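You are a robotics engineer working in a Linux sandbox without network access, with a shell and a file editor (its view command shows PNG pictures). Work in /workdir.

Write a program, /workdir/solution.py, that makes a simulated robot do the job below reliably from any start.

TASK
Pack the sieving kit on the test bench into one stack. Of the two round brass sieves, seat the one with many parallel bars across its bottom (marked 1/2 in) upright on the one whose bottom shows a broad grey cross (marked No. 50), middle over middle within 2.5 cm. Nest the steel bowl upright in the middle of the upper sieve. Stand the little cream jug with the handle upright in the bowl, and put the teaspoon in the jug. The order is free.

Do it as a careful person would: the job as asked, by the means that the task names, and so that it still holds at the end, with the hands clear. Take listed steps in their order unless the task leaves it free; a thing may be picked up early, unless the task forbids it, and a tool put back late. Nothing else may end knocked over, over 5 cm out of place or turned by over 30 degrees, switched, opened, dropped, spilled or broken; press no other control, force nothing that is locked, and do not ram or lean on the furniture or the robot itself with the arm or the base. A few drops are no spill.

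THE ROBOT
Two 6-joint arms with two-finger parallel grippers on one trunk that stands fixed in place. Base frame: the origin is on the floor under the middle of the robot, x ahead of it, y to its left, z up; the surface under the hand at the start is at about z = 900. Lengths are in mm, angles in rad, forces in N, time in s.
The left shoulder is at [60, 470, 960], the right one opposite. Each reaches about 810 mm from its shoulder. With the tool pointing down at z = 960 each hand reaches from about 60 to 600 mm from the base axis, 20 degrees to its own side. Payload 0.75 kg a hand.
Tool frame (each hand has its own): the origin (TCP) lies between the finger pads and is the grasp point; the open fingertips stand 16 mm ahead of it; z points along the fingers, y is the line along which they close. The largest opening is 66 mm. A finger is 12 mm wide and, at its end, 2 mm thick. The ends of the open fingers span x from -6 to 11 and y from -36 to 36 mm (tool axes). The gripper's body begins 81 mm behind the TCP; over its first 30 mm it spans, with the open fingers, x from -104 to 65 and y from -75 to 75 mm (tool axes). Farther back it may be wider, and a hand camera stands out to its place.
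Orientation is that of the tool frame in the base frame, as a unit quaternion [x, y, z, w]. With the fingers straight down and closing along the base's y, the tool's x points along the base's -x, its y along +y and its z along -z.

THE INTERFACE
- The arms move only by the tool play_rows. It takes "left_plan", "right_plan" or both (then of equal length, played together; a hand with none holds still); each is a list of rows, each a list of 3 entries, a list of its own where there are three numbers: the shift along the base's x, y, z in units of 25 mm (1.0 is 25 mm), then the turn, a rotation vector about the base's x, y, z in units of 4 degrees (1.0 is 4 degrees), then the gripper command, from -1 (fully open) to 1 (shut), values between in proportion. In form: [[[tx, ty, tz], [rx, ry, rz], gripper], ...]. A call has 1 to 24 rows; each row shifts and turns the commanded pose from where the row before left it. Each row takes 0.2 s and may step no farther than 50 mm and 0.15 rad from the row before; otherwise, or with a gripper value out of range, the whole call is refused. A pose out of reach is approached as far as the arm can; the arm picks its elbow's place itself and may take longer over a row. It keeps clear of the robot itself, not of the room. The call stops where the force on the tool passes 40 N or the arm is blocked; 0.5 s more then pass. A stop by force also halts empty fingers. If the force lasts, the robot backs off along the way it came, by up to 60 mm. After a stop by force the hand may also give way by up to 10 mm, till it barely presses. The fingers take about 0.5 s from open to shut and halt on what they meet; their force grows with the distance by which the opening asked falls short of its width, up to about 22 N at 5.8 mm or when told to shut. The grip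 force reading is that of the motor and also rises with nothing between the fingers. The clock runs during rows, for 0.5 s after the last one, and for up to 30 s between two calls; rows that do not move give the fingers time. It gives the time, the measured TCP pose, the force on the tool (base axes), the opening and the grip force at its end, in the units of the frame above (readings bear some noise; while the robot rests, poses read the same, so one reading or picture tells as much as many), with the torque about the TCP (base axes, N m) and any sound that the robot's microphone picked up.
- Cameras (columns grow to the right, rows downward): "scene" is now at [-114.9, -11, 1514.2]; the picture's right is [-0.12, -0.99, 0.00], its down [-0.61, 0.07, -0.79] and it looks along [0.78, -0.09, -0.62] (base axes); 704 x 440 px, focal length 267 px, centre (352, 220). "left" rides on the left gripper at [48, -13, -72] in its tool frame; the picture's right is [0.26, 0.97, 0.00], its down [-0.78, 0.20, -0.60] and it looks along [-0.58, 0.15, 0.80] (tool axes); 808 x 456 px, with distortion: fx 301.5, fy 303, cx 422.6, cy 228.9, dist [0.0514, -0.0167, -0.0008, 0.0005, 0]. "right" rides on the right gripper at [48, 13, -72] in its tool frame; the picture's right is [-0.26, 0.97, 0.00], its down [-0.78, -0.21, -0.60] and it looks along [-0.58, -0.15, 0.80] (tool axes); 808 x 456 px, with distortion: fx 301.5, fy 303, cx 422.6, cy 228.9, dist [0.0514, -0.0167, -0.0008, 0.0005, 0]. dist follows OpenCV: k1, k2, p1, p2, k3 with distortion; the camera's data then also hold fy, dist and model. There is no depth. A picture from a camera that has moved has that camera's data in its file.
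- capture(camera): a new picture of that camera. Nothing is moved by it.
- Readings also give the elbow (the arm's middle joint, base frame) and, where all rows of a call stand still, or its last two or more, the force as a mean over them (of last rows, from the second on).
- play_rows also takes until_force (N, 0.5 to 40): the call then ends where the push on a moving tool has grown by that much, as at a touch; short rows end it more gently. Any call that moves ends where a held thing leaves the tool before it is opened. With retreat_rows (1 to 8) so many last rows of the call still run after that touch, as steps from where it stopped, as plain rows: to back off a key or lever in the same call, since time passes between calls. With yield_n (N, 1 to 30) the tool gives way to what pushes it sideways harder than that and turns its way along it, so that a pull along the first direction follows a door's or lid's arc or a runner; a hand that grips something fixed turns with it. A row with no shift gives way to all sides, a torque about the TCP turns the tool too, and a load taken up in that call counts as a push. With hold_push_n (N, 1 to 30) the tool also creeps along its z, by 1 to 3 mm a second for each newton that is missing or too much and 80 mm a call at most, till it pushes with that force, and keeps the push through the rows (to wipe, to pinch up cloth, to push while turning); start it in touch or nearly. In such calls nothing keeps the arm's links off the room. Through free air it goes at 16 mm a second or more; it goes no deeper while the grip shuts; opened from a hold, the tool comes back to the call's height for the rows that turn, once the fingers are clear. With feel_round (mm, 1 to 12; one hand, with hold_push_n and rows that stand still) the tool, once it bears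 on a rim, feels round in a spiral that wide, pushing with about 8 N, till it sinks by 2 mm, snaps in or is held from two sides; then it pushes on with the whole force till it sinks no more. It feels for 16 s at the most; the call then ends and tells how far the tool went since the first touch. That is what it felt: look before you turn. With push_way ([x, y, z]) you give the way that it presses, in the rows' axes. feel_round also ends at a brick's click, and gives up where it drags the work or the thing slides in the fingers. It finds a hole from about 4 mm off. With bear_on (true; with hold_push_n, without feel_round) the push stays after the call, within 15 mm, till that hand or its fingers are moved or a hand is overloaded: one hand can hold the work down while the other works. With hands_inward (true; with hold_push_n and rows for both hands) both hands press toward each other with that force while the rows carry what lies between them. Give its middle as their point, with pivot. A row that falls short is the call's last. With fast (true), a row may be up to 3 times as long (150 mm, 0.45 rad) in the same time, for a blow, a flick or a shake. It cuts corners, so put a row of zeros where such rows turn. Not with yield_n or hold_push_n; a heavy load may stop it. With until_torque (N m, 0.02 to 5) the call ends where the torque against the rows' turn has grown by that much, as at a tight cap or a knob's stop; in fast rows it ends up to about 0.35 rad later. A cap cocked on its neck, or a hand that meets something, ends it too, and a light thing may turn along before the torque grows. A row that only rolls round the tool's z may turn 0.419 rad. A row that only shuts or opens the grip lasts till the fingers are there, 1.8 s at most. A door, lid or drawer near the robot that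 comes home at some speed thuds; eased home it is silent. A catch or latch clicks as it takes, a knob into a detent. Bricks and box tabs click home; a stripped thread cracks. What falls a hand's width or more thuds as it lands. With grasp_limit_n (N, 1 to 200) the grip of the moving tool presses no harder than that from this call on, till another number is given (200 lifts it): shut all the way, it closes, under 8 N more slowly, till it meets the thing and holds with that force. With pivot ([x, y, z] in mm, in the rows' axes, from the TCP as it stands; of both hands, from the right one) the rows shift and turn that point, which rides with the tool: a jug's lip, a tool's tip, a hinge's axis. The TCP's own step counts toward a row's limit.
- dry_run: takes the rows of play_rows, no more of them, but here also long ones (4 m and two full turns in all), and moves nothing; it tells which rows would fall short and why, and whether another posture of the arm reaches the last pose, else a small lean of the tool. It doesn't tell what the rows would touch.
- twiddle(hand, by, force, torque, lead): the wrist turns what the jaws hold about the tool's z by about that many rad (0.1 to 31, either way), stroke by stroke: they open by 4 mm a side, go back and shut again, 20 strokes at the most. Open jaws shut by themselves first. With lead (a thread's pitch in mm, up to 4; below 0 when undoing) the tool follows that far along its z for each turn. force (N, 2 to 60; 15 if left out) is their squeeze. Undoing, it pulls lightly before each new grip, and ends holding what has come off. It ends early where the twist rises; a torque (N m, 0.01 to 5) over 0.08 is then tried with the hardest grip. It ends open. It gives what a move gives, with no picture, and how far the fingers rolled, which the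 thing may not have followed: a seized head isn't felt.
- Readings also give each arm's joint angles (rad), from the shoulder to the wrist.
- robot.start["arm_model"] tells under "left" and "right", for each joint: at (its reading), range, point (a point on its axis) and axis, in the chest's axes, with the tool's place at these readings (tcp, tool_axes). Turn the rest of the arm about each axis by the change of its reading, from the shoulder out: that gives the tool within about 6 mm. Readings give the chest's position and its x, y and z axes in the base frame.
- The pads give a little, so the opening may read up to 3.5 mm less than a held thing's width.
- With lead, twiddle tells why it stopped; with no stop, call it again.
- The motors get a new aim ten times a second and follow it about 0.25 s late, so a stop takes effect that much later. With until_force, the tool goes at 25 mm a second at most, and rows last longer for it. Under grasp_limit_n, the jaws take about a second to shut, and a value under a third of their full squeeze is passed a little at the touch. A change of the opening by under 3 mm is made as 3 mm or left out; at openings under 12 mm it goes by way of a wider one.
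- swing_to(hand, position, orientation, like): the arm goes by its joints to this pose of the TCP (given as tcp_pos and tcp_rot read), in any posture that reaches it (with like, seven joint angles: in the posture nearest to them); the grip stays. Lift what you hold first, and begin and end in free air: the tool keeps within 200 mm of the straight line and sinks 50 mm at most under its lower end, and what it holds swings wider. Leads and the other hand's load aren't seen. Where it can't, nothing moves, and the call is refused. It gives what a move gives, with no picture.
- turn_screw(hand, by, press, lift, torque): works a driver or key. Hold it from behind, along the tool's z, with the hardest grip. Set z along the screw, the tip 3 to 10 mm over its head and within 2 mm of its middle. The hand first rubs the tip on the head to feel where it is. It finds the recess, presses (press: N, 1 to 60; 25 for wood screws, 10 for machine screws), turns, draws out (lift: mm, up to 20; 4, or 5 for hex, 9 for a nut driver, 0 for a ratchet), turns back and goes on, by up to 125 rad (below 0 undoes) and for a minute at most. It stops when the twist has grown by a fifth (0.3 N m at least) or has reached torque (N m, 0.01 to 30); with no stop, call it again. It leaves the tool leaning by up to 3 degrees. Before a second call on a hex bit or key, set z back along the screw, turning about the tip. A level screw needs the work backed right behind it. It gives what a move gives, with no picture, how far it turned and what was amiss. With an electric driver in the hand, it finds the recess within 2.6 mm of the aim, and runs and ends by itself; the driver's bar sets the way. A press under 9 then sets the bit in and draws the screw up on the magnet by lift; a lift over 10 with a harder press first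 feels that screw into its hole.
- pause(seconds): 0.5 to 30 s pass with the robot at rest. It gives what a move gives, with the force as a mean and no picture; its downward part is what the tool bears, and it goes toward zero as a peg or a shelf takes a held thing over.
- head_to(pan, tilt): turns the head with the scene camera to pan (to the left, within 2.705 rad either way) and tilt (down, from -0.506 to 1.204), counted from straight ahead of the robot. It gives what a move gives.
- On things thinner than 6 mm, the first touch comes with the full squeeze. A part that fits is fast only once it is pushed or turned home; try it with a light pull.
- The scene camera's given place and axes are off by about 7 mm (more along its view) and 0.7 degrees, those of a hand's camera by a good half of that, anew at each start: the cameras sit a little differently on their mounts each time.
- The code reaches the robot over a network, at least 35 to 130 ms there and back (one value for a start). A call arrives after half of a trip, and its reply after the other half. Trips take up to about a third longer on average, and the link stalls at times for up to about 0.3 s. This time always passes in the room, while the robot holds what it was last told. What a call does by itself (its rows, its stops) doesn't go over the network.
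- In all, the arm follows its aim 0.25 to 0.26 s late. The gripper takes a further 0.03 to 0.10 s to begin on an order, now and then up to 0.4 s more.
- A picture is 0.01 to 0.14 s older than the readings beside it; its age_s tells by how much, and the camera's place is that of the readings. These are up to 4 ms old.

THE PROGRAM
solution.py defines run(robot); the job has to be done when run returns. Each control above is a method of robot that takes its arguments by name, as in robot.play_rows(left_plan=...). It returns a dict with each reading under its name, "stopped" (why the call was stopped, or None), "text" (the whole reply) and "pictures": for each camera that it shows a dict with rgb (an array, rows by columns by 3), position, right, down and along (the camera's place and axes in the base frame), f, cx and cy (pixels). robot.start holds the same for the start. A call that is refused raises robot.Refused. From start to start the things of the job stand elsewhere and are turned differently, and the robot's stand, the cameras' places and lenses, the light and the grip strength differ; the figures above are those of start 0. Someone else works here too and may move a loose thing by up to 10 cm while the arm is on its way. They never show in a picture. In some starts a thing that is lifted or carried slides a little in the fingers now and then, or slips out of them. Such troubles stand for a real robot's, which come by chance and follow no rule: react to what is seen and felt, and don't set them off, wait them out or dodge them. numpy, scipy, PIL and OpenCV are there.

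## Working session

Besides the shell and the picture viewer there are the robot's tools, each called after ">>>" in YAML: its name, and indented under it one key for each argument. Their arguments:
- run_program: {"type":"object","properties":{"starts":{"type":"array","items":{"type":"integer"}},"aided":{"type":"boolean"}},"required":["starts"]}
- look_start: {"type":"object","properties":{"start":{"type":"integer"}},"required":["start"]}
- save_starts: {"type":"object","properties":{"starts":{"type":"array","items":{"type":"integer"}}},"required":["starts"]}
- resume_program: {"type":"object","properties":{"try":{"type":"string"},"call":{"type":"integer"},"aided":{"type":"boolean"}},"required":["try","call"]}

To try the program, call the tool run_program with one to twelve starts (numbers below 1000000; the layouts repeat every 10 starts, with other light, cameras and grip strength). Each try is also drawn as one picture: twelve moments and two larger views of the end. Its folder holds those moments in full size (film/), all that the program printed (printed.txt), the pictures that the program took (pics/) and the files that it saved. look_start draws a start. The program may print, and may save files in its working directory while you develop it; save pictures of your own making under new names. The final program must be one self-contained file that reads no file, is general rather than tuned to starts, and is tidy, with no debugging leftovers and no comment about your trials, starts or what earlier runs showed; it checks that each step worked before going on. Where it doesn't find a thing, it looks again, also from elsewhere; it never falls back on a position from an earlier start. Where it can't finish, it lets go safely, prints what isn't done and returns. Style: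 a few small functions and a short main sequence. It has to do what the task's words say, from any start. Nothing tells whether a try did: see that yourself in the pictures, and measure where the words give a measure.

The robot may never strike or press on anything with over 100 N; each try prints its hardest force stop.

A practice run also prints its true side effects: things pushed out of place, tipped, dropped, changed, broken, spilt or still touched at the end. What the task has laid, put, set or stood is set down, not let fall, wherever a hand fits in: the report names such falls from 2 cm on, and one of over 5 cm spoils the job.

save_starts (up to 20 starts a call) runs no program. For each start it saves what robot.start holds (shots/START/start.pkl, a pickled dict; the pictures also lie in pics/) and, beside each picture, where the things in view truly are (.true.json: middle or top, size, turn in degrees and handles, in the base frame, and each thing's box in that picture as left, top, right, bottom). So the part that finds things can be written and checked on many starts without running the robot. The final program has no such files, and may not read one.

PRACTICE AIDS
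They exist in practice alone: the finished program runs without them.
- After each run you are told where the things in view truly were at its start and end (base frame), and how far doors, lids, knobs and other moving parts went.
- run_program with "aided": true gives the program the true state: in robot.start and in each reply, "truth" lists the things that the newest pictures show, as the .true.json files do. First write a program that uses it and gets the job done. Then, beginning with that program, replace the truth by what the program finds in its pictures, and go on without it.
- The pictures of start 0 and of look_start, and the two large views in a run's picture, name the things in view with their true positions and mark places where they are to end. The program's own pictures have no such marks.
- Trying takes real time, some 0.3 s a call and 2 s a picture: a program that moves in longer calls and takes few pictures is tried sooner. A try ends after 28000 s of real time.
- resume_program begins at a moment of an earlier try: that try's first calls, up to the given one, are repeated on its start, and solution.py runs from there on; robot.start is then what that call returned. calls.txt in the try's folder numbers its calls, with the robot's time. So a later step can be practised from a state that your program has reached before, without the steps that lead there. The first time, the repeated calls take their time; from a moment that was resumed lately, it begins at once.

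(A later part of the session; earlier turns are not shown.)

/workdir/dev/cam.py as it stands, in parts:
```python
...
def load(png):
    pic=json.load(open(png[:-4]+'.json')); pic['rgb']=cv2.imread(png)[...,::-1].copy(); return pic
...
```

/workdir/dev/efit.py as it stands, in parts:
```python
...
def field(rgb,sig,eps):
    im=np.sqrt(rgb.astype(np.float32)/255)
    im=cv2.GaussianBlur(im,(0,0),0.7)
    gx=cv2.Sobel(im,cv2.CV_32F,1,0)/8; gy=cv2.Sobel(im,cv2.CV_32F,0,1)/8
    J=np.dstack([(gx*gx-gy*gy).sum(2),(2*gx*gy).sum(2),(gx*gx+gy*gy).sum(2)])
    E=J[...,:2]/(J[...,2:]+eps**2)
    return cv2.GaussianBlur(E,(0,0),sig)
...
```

View /tmp/a.png

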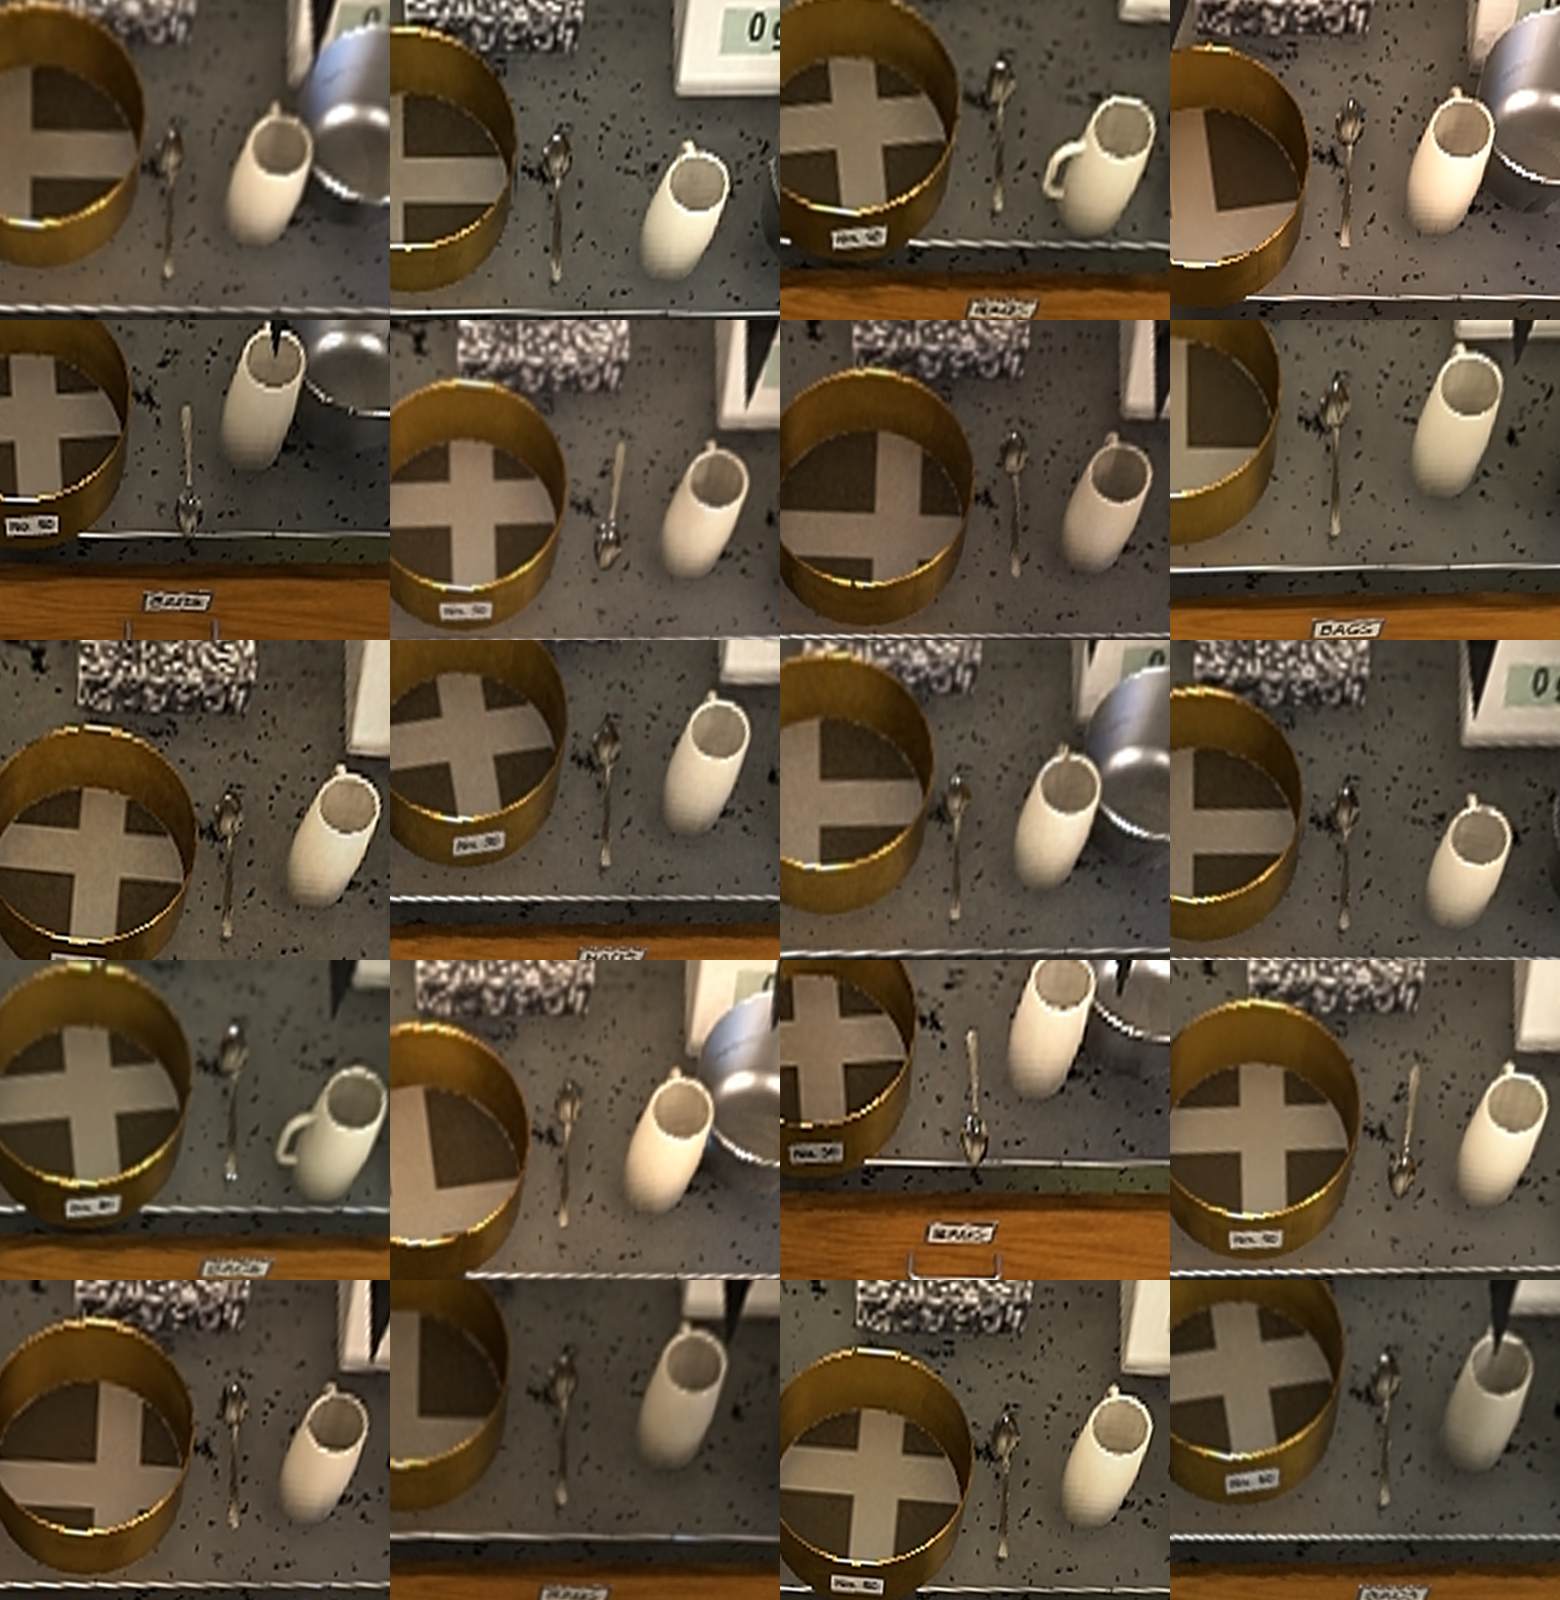

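```bash
cd /workdir; ls; ls dev runs; cat dev/xlib.py dev/cam.py dev/efit.py; cat solution.py
```

```text
dev
pics
runs
shots
solution.py
start0
dev:
__pycache__
cam.py
crop.py
efit.py
mont.py
xlib.py

runs:
002_start4
003_start2
004_start2
005_start0
005_start5
005_start7
006_start5
007_start5
import numpy as np, pickle, os, time
from scipy.spatial.transform import Rotation as Rot
DOWN=Rot.from_quat([0,1,0,0])
Rx=lambda a:Rot.from_euler('x',a,degrees=True)
Ry=lambda a:Rot.from_euler('y',a,degrees=True)
Rz=lambda a:Rot.from_euler('z',a,degrees=True)
def pose(r,h): return np.array(r[h+'_tcp_pos'],float), Rot.from_quat(r[h+'_tcp_rot'])
def G(gap): return 1-2*gap/66
def az(a): return np.array([np.cos(np.radians(a)),np.sin(np.radians(a)),0])
UP=np.array([0,0,1.])
class X:
    def __init__(s,robot):
        s.robot=robot; s.r=robot.start; s.log=[]; s.cmd={h:pose(s.r,h) for h in ('left','right')}
        s.g={h:(-1 if s.r[h+'_finger_gap']>60 else 1) for h in ('left','right')}
        s.truth=robot.start.get('truth')
    def note(s,tag,r):
        if 'left_tcp_pos' in r: s.r=r
        s.log.append((tag,{k:v for k,v in r.items() if k!='pictures'},s.r if False else {k:v for k,v in s.r.items() if k not in('pictures','text','truth')}))
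        return r
    def move(s,h,p=None,R=None,g=None,step=30,hold=0,**kw):
        p0,R0=s.cmd[h]
        p=p0 if p is None else np.array(p,float); R=R0 if R is None else R
        g=s.g[h] if g is None else g; s.g[h]=g
        d=p-p0; w=(R*R0.inv()).as_rotvec()
        n=int(min(24-hold,max(1,np.ceil(np.linalg.norm(d)/step),np.ceil(np.linalg.norm(w)/0.12))))
        rows=[[list(d/n/25),list(np.degrees(w)/n/4),g]]*n+[[[0,0,0],[0,0,0],g]]*hold
        r=s.note('move',s.robot.play_rows(**{h+'_plan':rows},**kw))
        s.cmd[h]=(p,R)
        pm,Rm=pose(r,h)
        print(h,'cmd',np.round(p),'err',np.round(pm-p,1),np.round(np.degrees((Rm*R.inv()).as_rotvec()),1),'F',r[h+'_contact_force'],'T',r[h+'_ft_torque'],'gap',r[h+'_finger_gap'],r[h+'_grasp_force'],r['stopped'],r['time'],[l for l in r['text'].split('\n') if not any(l.startswith(k) for k in('time','left','right','chest','head'))])
        if r['stopped']: s.cmd[h]=(pm,Rm)
        return r
    def by(s,h,d,**kw): return s.move(h,s.cmd[h][0]+np.array(d,float),**kw)
    def cap(s,c,show=None):
        r=s.note('cap '+c,s.robot.capture(camera=c))
        if 'truth' in r:
            s.truth=r['truth']
            if show: print('   ',c,[(t['centre'],t.get('yaw'),t.get('tilt'),t.get('foot_top_z')) for t in s.truth if show in t['name']])
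        return r['pictures'][c]
    def get(s,name): return sorted([t for t in s.truth if name in t['name']],key=lambda t:-t['centre'][1])
    def save(s): pickle.dump(s.log,open('log.pkl','wb'))
import numpy as np, cv2, json
from scipy.spatial.transform import Rotation as Rot
class Cam:
    def __init__(s,pic):
        s.rgb=pic['rgb']; s.p=np.array(pic['position'],float)
        s.R=Rot.from_matrix(np.array([pic['right'],pic['down'],pic['along']],float).T).as_matrix()
        s.K=np.array([[pic['f'],0,pic['cx']],[0,pic.get('fy',pic['f']),pic['cy']],[0,0,1.]])
        s.d=np.array(pic.get('dist',np.zeros(5)),float)
    def proj(s,P,dp=None,dw=None):
        R=s.R if dw is None else Rot.from_rotvec(dw).as_matrix()@s.R
        p=s.p if dp is None else s.p+dp
        Q=(np.asarray(P,float)-p)@R
        x=Q[...,0]/Q[...,2]; y=Q[...,1]/Q[...,2]; r2=x*x+y*y
        k1,k2,p1,p2,_=s.d; r2c=np.minimum(r2,3)
        g=1+k1*r2c+k2*r2c*r2c
        xd=x*g+2*p1*x*y+p2*(r2+2*x*x); yd=y*g+p1*(r2+2*y*y)+2*p2*x*y
        return np.stack([s.K[0,0]*xd+s.K[0,2],s.K[1,1]*yd+s.K[1,2]],-1)
    def ray(s,uv):
        uv=np.asarray(uv,float); n=cv2.undistortPoints(uv.reshape(-1,1,2),s.K,s.d).reshape(-1,2)
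        d=np.c_[n,np.ones(len(n))]@s.R.T
        return (d/np.linalg.norm(d,axis=1,keepdims=True)).reshape(uv.shape[:-1]+(3,))
def load(png):
    pic=json.load(open(png[:-4]+'.json')); pic['rgb']=cv2.imread(png)[...,::-1].copy(); return pic
def circle(c,r,n=90):
    a=np.linspace(0,2*np.pi,n,endpoint=False)
    return np.array(c,float)+r*np.c_[np.cos(a),np.sin(a),0*a]
def draw(img,uv,col,s=1):
    for u,v in uv:
        if np.isfinite(u) and abs(u)<5000 and abs(v)<5000: cv2.circle(img,(int(round((u+.5)*s-.5)),int(round((v+.5)*s-.5))),1,col,-1)
import numpy as np, cv2, pickle, glob, os, json
from cam import *
def field(rgb,sig,eps):
    im=np.sqrt(rgb.astype(np.float32)/255)
    im=cv2.GaussianBlur(im,(0,0),0.7)
    gx=cv2.Sobel(im,cv2.CV_32F,1,0)/8; gy=cv2.Sobel(im,cv2.CV_32F,0,1)/8
    J=np.dstack([(gx*gx-gy*gy).sum(2),(2*gx*gy).sum(2),(gx*gx+gy*gy).sum(2)])
    E=J[...,:2]/(J[...,2:]+eps**2)
    return cv2.GaussianBlur(E,(0,0),sig)
def samp(F,uv):
    uv=np.nan_to_num(uv).astype(np.float32); sh=uv.shape[:-1]
    return cv2.remap(F,uv.reshape(-1,sh[-1],2),None,cv2.INTER_LINEAR,borderValue=0).reshape(sh+(-1,))
def escore(F,uv):
    t=uv[...,1:,:]-uv[...,:-1,:]; m=(uv[...,1:,:]+uv[...,:-1,:])/2
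    E=samp(F,m); n2=(t*t).sum(-1)+1e-9
    return -(E[...,0]*(t[...,0]**2-t[...,1]**2)+E[...,1]*2*t[...,0]*t[...,1])/n2
def cem(score,x0,sd,n=400,it=12,rng=np.random.default_rng(0)):
    x=np.array(x0,float); C=np.diag(np.array(sd,float)**2)
    best=x
    for i in range(it):
        X=rng.multivariate_normal(x,C,n); X[0]=best
        s=score(X,i/(it-1)); o=np.argsort(-s)[:n//10]
        best=X[o[0]]; E=X[o]
        C=0.3*C+0.7*np.cov(E.T)+1e-12*np.eye(len(x)); x=E.mean(0)
    return best,s[o[0]]
def ring(c,r,n=72):
    a=np.linspace(0,2*np.pi,n+1); return np.array(c,float)+r*np.c_[np.cos(a),np.sin(a),0*a]
def tries(run):
    log=pickle.load(open(run+'/log.pkl','rb'))
    pics=sorted(f for f in glob.glob(run+'/pics/*.png') if not os.path.basename(f).startswith('000'))
    caps=[l for l in log if l[0].startswith('cap')]
    assert len(caps)==len(pics)
    return [(f,c[0][4:],c[2],c[1].get('truth')) for f,c in zip(pics,caps)]
import sys; sys.path.insert(0,'/workdir/dev')
from xlib import *
def run(robot):
    x=X(robot)
    robot.head_to(pan=-0.1,tilt=0.6)
    x.move('left',[250,470,1160],DOWN); x.move('right',[330,-120,1060],DOWN,g=G(20))
    x.move('left',[330,120,1100],Rz(-90)*Ry(-55)*DOWN); 
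    for yaw in (0,90,180,-90):
        if yaw==-90: x.move('right',R=Rz(90)*DOWN); x.move('right',R=DOWN)
        x.move('right',R=Rz(yaw)*DOWN,hold=1); x.cap('left'); x.cap('scene')
    x.save()
```

```bash
cd /workdir; cat shots/0/pics/000_scene.true.json; cat shots/0/pics/000_scene.json; cat shots/0/pics/000_right.json; python3 -c "
import pickle
s=pickle.load(open('shots/0/start.pkl','rb'))
for k,v in s.items():
    if k=='pictures':
        for c,p in v.items(): print(c,{a:(b if a!='rgb' else b.shape) for a,b in p.items()})
    elif k=='text': pass
    else: print(k,v)
"
```

```text
{"time_s": 0.0, "things": [{"name": "test sieve", "centre": [447.0, 255.0, 926.0], "size": [200.0, 200.0, 52.0], "yaw": 179.0, "tilt": 0, "foot_top_z": [900.0, 952.0], "box": [194, 236, 272, 301]}, {"name": "test sieve", "centre": [450.0, 13.0, 926.0], "size": [200.0, 200.0, 52.0], "yaw": 0.0, "tilt": 0, "foot_top_z": [900.0, 952.0], "box": [284, 230, 354, 292]}, {"name": "weighing bowl", "centre": [445.0, -297.0, 930.0], "size": [156.0, 152.0, 61.0], "yaw": 0.0, "tilt": 0, "foot_top_z": [900.0, 961.0], "box": [397, 227, 450, 270]}, {"name": "creamer jug", "centre": [412.0, -200.0, 937.0], "size": [90.0, 63.0, 75.0], "yaw": 0.0, "tilt": 0, "foot_top_z": [900.0, 975.0], "box": [382, 244, 406, 279]}, {"name": "teaspoon", "centre": [410.0, -115.0, 907.0], "size": [140.0, 29.0, 14.0], "yaw": 0.0, "tilt": 0, "foot_top_z": [900.0, 914.0], "handles": [[391.0, -115.0, 907.0]], "box": [357, 252, 369, 290]}, {"name": "gauge plunger", "centre": [655.0, -50.0, 1093.0], "handles": [[655.0, -50.0, 1176.0]], "moves": "slides", "axis": [0.0, 0.0, 1.0], "now": -0.0, "shut_open": [0.0, 75.0], "box": [330, 145, 340, 208]}, {"name": "bench balance tare key", "centre": [549.0, -405.0, 938.0], "handles": [[548.0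, -405.0, 941.0]], "moves": "slides", "axis": [0.42, 0.0, -0.91], "now": -0.0, "shut_open": [0.0, 3.0], "box": [439, 222, 449, 228]}, {"name": "hot plate dial", "centre": [584.0, 235.0, 939.0], "handles": [[579.0, 235.0, 939.0]], "moves": "turns", "axis": [1.0, 0.0, 0.0], "pivot": [590.0, 235.0, 939.0], "now": 0.0, "shut_open": [0.0, 140.0]}]}{"position": [-114.9, -11.0, 1514.2], "right": [-0.1179, -0.993, 0.0], "down": [-0.6111, 0.0726, -0.7882], "along": [0.7827, -0.093, -0.6154], "f": 267.2, "cx": 352.0, "cy": 220.0, "age_s": 0.116}{"position": [246.4, -184.3, 1235.6], "right": [0.2529, 0.9674, -0.0087], "down": [0.7799, -0.1986, 0.5936], "along": [0.5725, -0.1569, -0.8048], "f": 301.5, "cx": 422.6, "cy": 228.9, "fy": 303.0, "dist": [0.0514, -0.0167, -0.0008, 0.0005, 0], "model": "radial", "age_s": 0.112}stopped None
time 0.0
left_tcp_pos [279.5, 80.2, 1160.7]
left_tcp_rot [0.0, 1.0, 0.004, -0.002]
left_contact_force [1.2, -0.6, 1.9]
left_ft_torque [0.06, 0.03, 0.03]
left_finger_gap 66.0
left_grasp_force 0.0
left_joint angles [1.058, 0.531, 0.0, 0.433, 0.0, 2.189, 1.058]
left_elbow [160.1, 293.1, 1189.0]
right_tcp_pos [294.9, -197.1, 1162.4]
right_tcp_rot [-0.002, 1.0, -0.003, -0.003]
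right_contact_force [0.4, 0.1, 0.3]
right_ft_torque [-0.01, 0.0, -0.01]
right_finger_gap 66.0
right_grasp_force 0.2
right_joint angles [0.86, 0.077, 0.0, 1.127, 0.0, 1.948, 0.857]
right_elbow [114.1, -408.0, 1254.9]
chest position [0.1, 0.1, 960.0]
chest axes [[1.0, 0.0, 0.0], [0.0, 1.0, 0.0], [0.0, 0.0, 1.0]]
head pan, tilt [-0.119, 0.663]
scene {'position': array([-114.9,  -11. , 1514.2]), 'right': array([-0.1179, -0.993 ,  0.    ]), 'down': array([-0.6111,  0.0726, -0.7882]), 'along': array([ 0.7827, -0.093 , -0.6154]), 'f': 267.2, 'cx': 352.0, 'cy': 220.0, 'age_s': 0.116, 'rgb': (440, 704, 3)}
right {'position': array([ 246.4, -184.3, 1235.6]), 'right': array([ 0.2529,  0.9674, -0.0087]), 'down': array([ 0.7799, -0.1986,  0.5936]), 'along': array([ 0.5725, -0.1569, -0.8048]), 'f': 301.5, 'cx': 422.6, 'cy': 228.9, 'fy': 303.0, 'dist': array([ 0.0514, -0.0167, -0.0008,  0.0005,  0.    ]), 'model': 'radial', 'age_s': 0.112, 'rgb': (456, 808, 3)}
left {'position': array([ 230.9,   66.8, 1231.8]), 'right': array([-0.2558,  0.9667,  0.008 ]), 'down': array([0.7773, 0.2008, 0.5962]), 'along': array([ 0.5747,  0.1586, -0.8028]), 'f': 301.5, 'cx': 422.6, 'cy': 228.9, 'fy': 303.0, 'dist': array([ 0.0514, -0.0167, -0.0008,  0.0005,  0.    ]), 'model': 'radial', 'age_s': 0.112, 'rgb': (456, 808, 3)}
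arm_model {'left': {'at': [1.05854, 0.52971, 0.0, 0.43249, -0.00087, 2.18777, 1.05715], 'range': [[-3.05433, 3.05433], [-1.81514, 1.22173], [0.0, 0.0], [0.03491, 3.10669], [-3.05433, 3.05433], [-1.8326, 2.19911], [-3.05433, 3.05433]], 'point': [[60.0, 470.0, -48.1], [60.0, 470.0, 0.0], [60.0, 470.0, 0.0], [159.5, 293.1, 228.8], [239.9, 150.1, 343.1], [280.2, 78.5, 400.3], [279.8, 79.3, 295.6]], 'axis': [[0.0, 0.0, -1.0], [0.8716, 0.4902, 0.0], [0.0, 0.0, 0.0], [0.8716, 0.4902, 0.0], [-0.4022, 0.7151, -0.5717], [0.8714, 0.4906, 0.0006], [0.0036, -0.0076, 1.0]], 'slides': [False, False, False, False, False, False, False], 'tcp': [279.5, 80.1, 200.6], 'tool_axes': [[-1.0, 0.0001, 0.0028], [0.0001, 1.0, 0.0076], [-0.0028, 0.0076, -1.0]]}, 'right': {'at': [0.86027, 0.07627, 0.0, 1.12766, 0.00035, 1.94814, 0.85626], 'range': [[-3.05433, 3.05433], [-1.81514, 1.22173], [0.0, 0.0], [0.03491, 3.10669], [-3.05433, 3.05433], [-1.8326, 2.19911], [-3.05433, 3.05433]], 'point': [[60.0, -470.0, -48.0], [60.0, -470.0, 0.0], [60.0, -470.0, 0.0], [113.6, -407.7, 294.6], [235.4, -266.2, 366.3], [296.3, -195.4, 402.2], [295.5, -196.2, 297.5]], 'axis': [[0.0, 0.0, 1.0], [-0.758, 0.6522, 0.0], [0.0, 0.0, 0.0], [-0.758, 0.6522, 0.0], [0.6088, 0.7076, 0.3588], [-0.7581, 0.6521, 0.0004], [-0.007, -0.0076, -0.9999]], 'slides': [False, False, False, False, False, False, False], 'tcp': [294.9, -196.9, 202.5], 'tool_axes': [[-1.0, -0.0034, 0.0062], [-0.0034, 1.0, -0.0076], [-0.0062, -0.0076, -1.0]]}}
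```

```bash
cd /workdir; ls runs/*/ | head -80; ls start0/pics; cat dev/mont.py dev/crop.py
```

```text
runs/002_start4/:
pics

runs/003_start2/:
calls.txt
film
film.png
log.pkl
pics
printed.txt
solution.py

runs/004_start2/:
calls.txt
film
film.png
log.pkl
pics
printed.txt
solution.py

runs/005_start0/:
calls.txt
film
film.png
log.pkl
pics
printed.txt
solution.py

runs/005_start5/:
calls.txt
film
film.png
log.pkl
pics
printed.txt
solution.py

runs/005_start7/:
calls.txt
film
film.png
log.pkl
pics
printed.txt
solution.py

runs/006_start5/:
calls.txt
film
film.png
log.pkl
pics
printed.txt
solution.py

runs/007_start5/:
calls.txt
film
film.png
log.pkl
pics
printed.txt
solution.py
000_left.json
000_left.png
000_right.json
000_right.png
000_scene.json
000_scene.png
import sys
from PIL import Image, ImageDraw
def mont(files,out,cols=2,scale=1.0):
    ims=[Image.open(f).convert('RGB') for f in files]
    w=int(max(i.width for i in ims)*scale); h=int(max(i.height for i in ims)*scale)
    M=Image.new('RGB',(w*cols,h*((len(ims)+cols-1)//cols)))
    for k,(i,f) in enumerate(zip(ims,files)):
        if scale!=1: i=i.resize((int(i.width*scale),int(i.height*scale)),Image.LANCZOS)
        ImageDraw.Draw(i).text((3,3),'/'.join(f.split('/')[-3:]),fill=(0,255,0))
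        M.paste(i,((k%cols)*w,(k//cols)*h))
    M.save(out)
if __name__=='__main__':
    mont(sys.argv[4:],sys.argv[1],int(sys.argv[2]),float(sys.argv[3]))
import sys
from PIL import Image, ImageDraw
out=sys.argv[1]; cols=int(sys.argv[2]); sc=float(sys.argv[3]); box=[int(v) for v in sys.argv[4].split(',')]; fs=sys.argv[5:]
w=int((box[2]-box[0])*sc); h=int((box[3]-box[1])*sc)
M=Image.new('RGB',(w*cols,h*((len(fs)+cols-1)//cols)))
for k,f in enumerate(fs):
    i=Image.open(f).convert('RGB').crop(box).resize((w,h),Image.LANCZOS)
    ImageDraw.Draw(i).text((3,3),'/'.join(f.split('/')[-3:]),fill=(0,255,0))
    M.paste(i,((k%cols)*w,(k//cols)*h))
M.save(out)
```

View /workdir/start0/pics/000_scene.png

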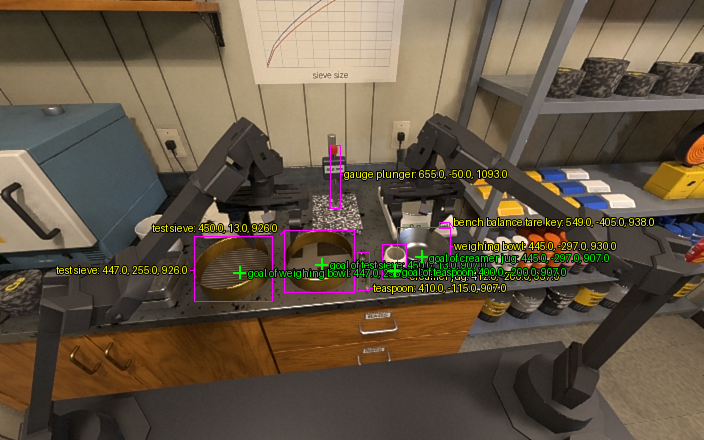

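```bash
cd /workdir; ls runs/005_start5/pics/*.png runs/006_start5/pics/*.png runs/007_start5/pics/*.png; cat runs/005_start5/solution.py; cat runs/006_start5/solution.py
```

```text
runs/005_start5/pics/000_left.png
runs/005_start5/pics/000_right.png
runs/005_start5/pics/000_scene.png
runs/005_start5/pics/004_scene.png
runs/005_start5/pics/006_left.png
runs/005_start5/pics/008_left.png
runs/005_start5/pics/011_left.png
runs/005_start5/pics/013_left.png
runs/005_start5/pics/016_left.png
runs/005_start5/pics/018_left.png
runs/005_start5/pics/020_left.png
runs/005_start5/pics/023_left.png
runs/005_start5/pics/025_left.png
runs/005_start5/pics/029_right.png
runs/005_start5/pics/032_right.png
runs/005_start5/pics/034_right.png
runs/005_start5/pics/036_right.png
runs/005_start5/pics/039_right.png
runs/005_start5/pics/041_right.png
runs/005_start5/pics/044_right.png
runs/005_start5/pics/046_right.png
runs/005_start5/pics/048_right.png
runs/005_start5/pics/051_right.png
runs/006_start5/pics/000_left.png
runs/006_start5/pics/000_right.png
runs/006_start5/pics/000_scene.png
runs/006_start5/pics/004_scene.png
runs/006_start5/pics/006_right.png
runs/006_start5/pics/008_right.png
runs/006_start5/pics/010_right.png
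runs/006_start5/pics/013_right.png
runs/006_start5/pics/015_right.png
runs/006_start5/pics/017_right.png
runs/006_start5/pics/019_right.png
runs/006_start5/pics/022_right.png
runs/006_start5/pics/024_right.png
runs/006_start5/pics/026_right.png
runs/006_start5/pics/028_right.png
runs/006_start5/pics/031_right.png
runs/007_start5/pics/000_left.png
runs/007_start5/pics/000_right.png
runs/007_start5/pics/000_scene.png
runs/007_start5/pics/007_left.png
runs/007_start5/pics/008_scene.png
runs/007_start5/pics/010_left.png
runs/007_start5/pics/011_scene.png
runs/007_start5/pics/013_left.png
runs/007_start5/pics/014_scene.png
runs/007_start5/pics/019_left.png
runs/007_start5/pics/020_scene.png
import sys; sys.path.insert(0,'/workdir/dev')
from xlib import *
def run(robot):
    x=X(robot)
    robot.head_to(pan=-0.1,tilt=0.8)
    x.move('left',[250,470,1160],DOWN); x.move('right',[250,-470,1160],DOWN)
    x.cap('scene')
    a,b=[np.array(t['centre']) for t in x.get('sieve')]
    def look(h,c,yaw,tilt,back,z,roll=0):
        R=Rz(yaw)*Ry(-tilt)*Rz(roll)*DOWN
        p=c-back*az(yaw+roll); p[2]=z
        x.move(h,p,R,step=40,hold=1); x.cap(h)
    for yaw,tilt,back,z in [(0,0,100,1100),(0,0,80,1030),(45,0,90,1080),(-45,0,90,1080),(-30,20,150,1100),(-30,-15,40,1100)]:
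        look('left',a,yaw,tilt,back,z)
    for yaw,tilt,back,z in [(-50,0,100,1080),(-50,20,150,1100),(0,0,100,1050)]:
        look('left',b,yaw,tilt,back,z)
    x.move('left',[250,470,1160],DOWN)
    for yaw,tilt,back,z in [(0,0,100,1060),(50,0,100,1080),(50,20,150,1100),(50,40,150,1050),(90,0,80,1060),(20,20,130,1080)]:
        look('right',b,yaw,tilt,back,z)
    j=np.array(x.log[2][1]['truth'][0]['centre']) if 0 else None
    for yaw,tilt,back,z in [(30,0,100,1080),(30,30,150,1060),(-30,0,100,1080),(0,0,100,1160)]:
        look('right',b+[0,-220,0],yaw,tilt,back,z)
    x.save()
import sys; sys.path.insert(0,'/workdir/dev')
from xlib import *
def run(robot):
    x=X(robot)
    robot.head_to(pan=-0.1,tilt=0.8)
    x.move('left',[250,470,1160],DOWN); x.move('right',[250,-470,1160],DOWN)
    x.cap('scene')
    j=np.array(x.get('jug')[0]['centre']); bw=np.array(x.get('bowl')[0]['centre']); sp=np.array(x.get('spoon')[0]['centre'])
    def look(h,c,yaw,tilt,back,z,roll=0):
        R=Rz(yaw)*Ry(-tilt)*Rz(roll)*DOWN
        p=c-back*az(yaw+roll); p[2]=z
        x.move(h,p,R,step=40,hold=1); x.cap(h)
    look('right',bw,0,0,70,1060)
    look('right',bw,0,25,150,1030)
    look('right',bw,0,40,150,985)
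    look('right',j,15,40,100,1000)
    look('right',j,15,45,80,975)
    look('right',j,15,45,80,955)
    look('right',j,15,20,80,1010)
    look('right',j,15,0,50,1030)
    look('right',sp,0,0,40,1010)
    look('right',sp,0,0,30,960)
    look('right',sp,0,30,80,960)
    look('right',sp,0,30,80,1030)
    x.save()
```

```bash
cd /workdir; python3 dev/mont.py /tmp/a.png 3 0.75 runs/006_start5/pics/0{06,08,10,13,15,17,19,22,24,26,28,31}_right.png; python3 dev/crop.py /tmp/b.png 2 2.5 150,130,500,310 runs/007_start5/pics/0{08,11,14,20}_scene.png
```

```text
(no output)
```

View /tmp/a.png

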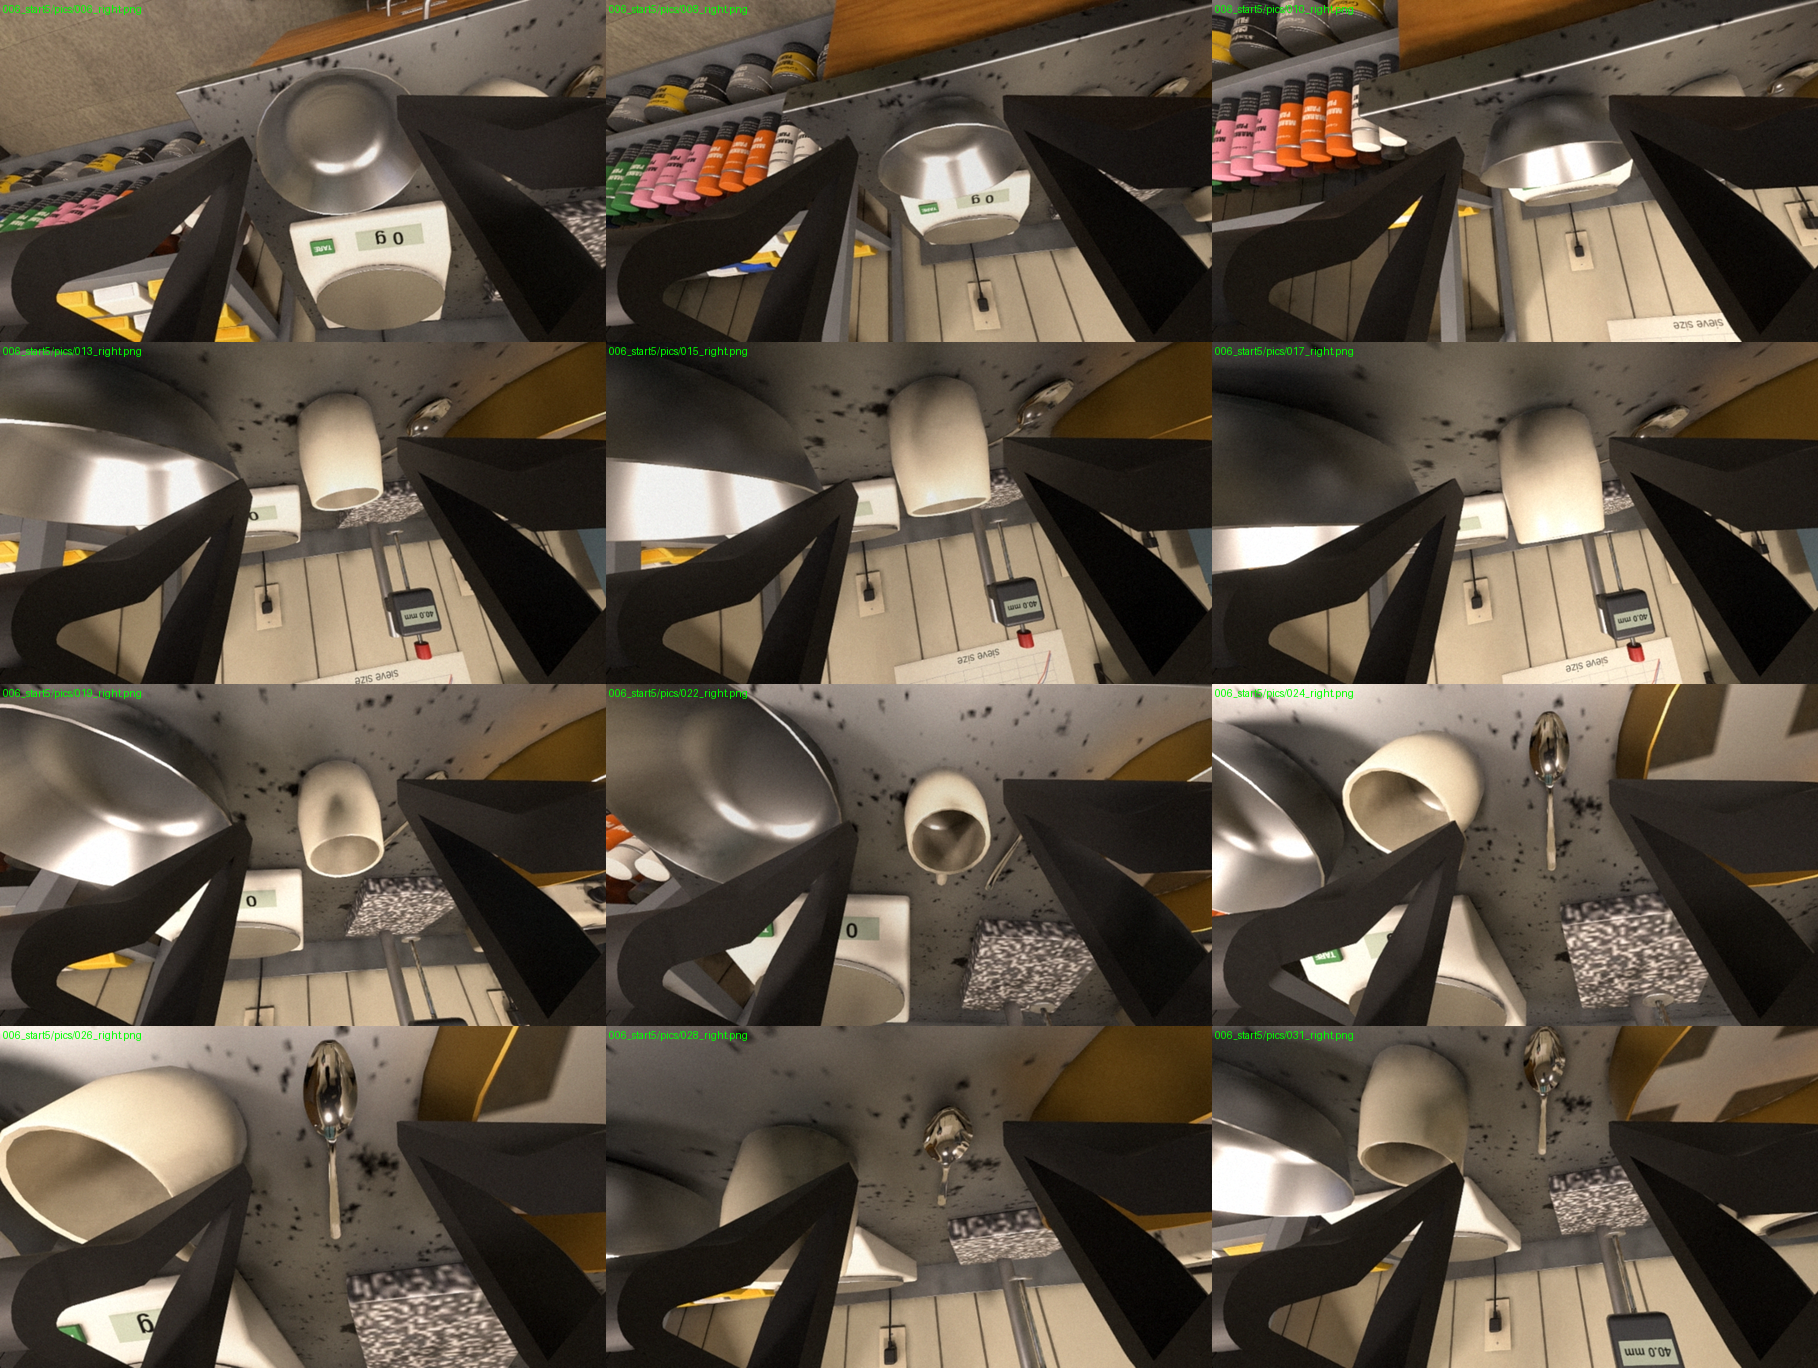

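```bash
cd /workdir; cat > /tmp/f.py <<'E'
import sys; sys.path.insert(0,'dev')
from efit import *
import glob
out=[]
for h in ('right','left'):
    fs=sorted(glob.glob('runs/005_start5/pics/*_%s.png'%h)+(glob.glob('runs/006_start5/pics/*_%s.png'%h)))
    E=np.mean([field(cv2.imread(f)[...,::-1],0.5,0.012) for f in fs],0)
    m=np.hypot(E[...,0],E[...,1]); out.append(np.clip(m*400,0,255).astype(np.uint8))
im=cv2.resize(np.vstack(out),None,fx=1.5,fy=1.5,interpolation=cv2.INTER_CUBIC)
im=cv2.cvtColor(im,cv2.COLOR_GRAY2BGR)
for x in range(0,808,100): cv2.putText(im,str(x),(int(x*1.5),12),0,0.4,(0,255,0)); cv2.line(im,(int(x*1.5),0),(int(x*1.5),8),(0,255,0))
for y in range(0,456,50): cv2.putText(im,str(y),(0,int(y*1.5)),0,0.4,(0,255,0))
cv2.imwrite('/tmp/a.png',im)
E
python3 /tmp/f.py
```

```text
(no output)
```

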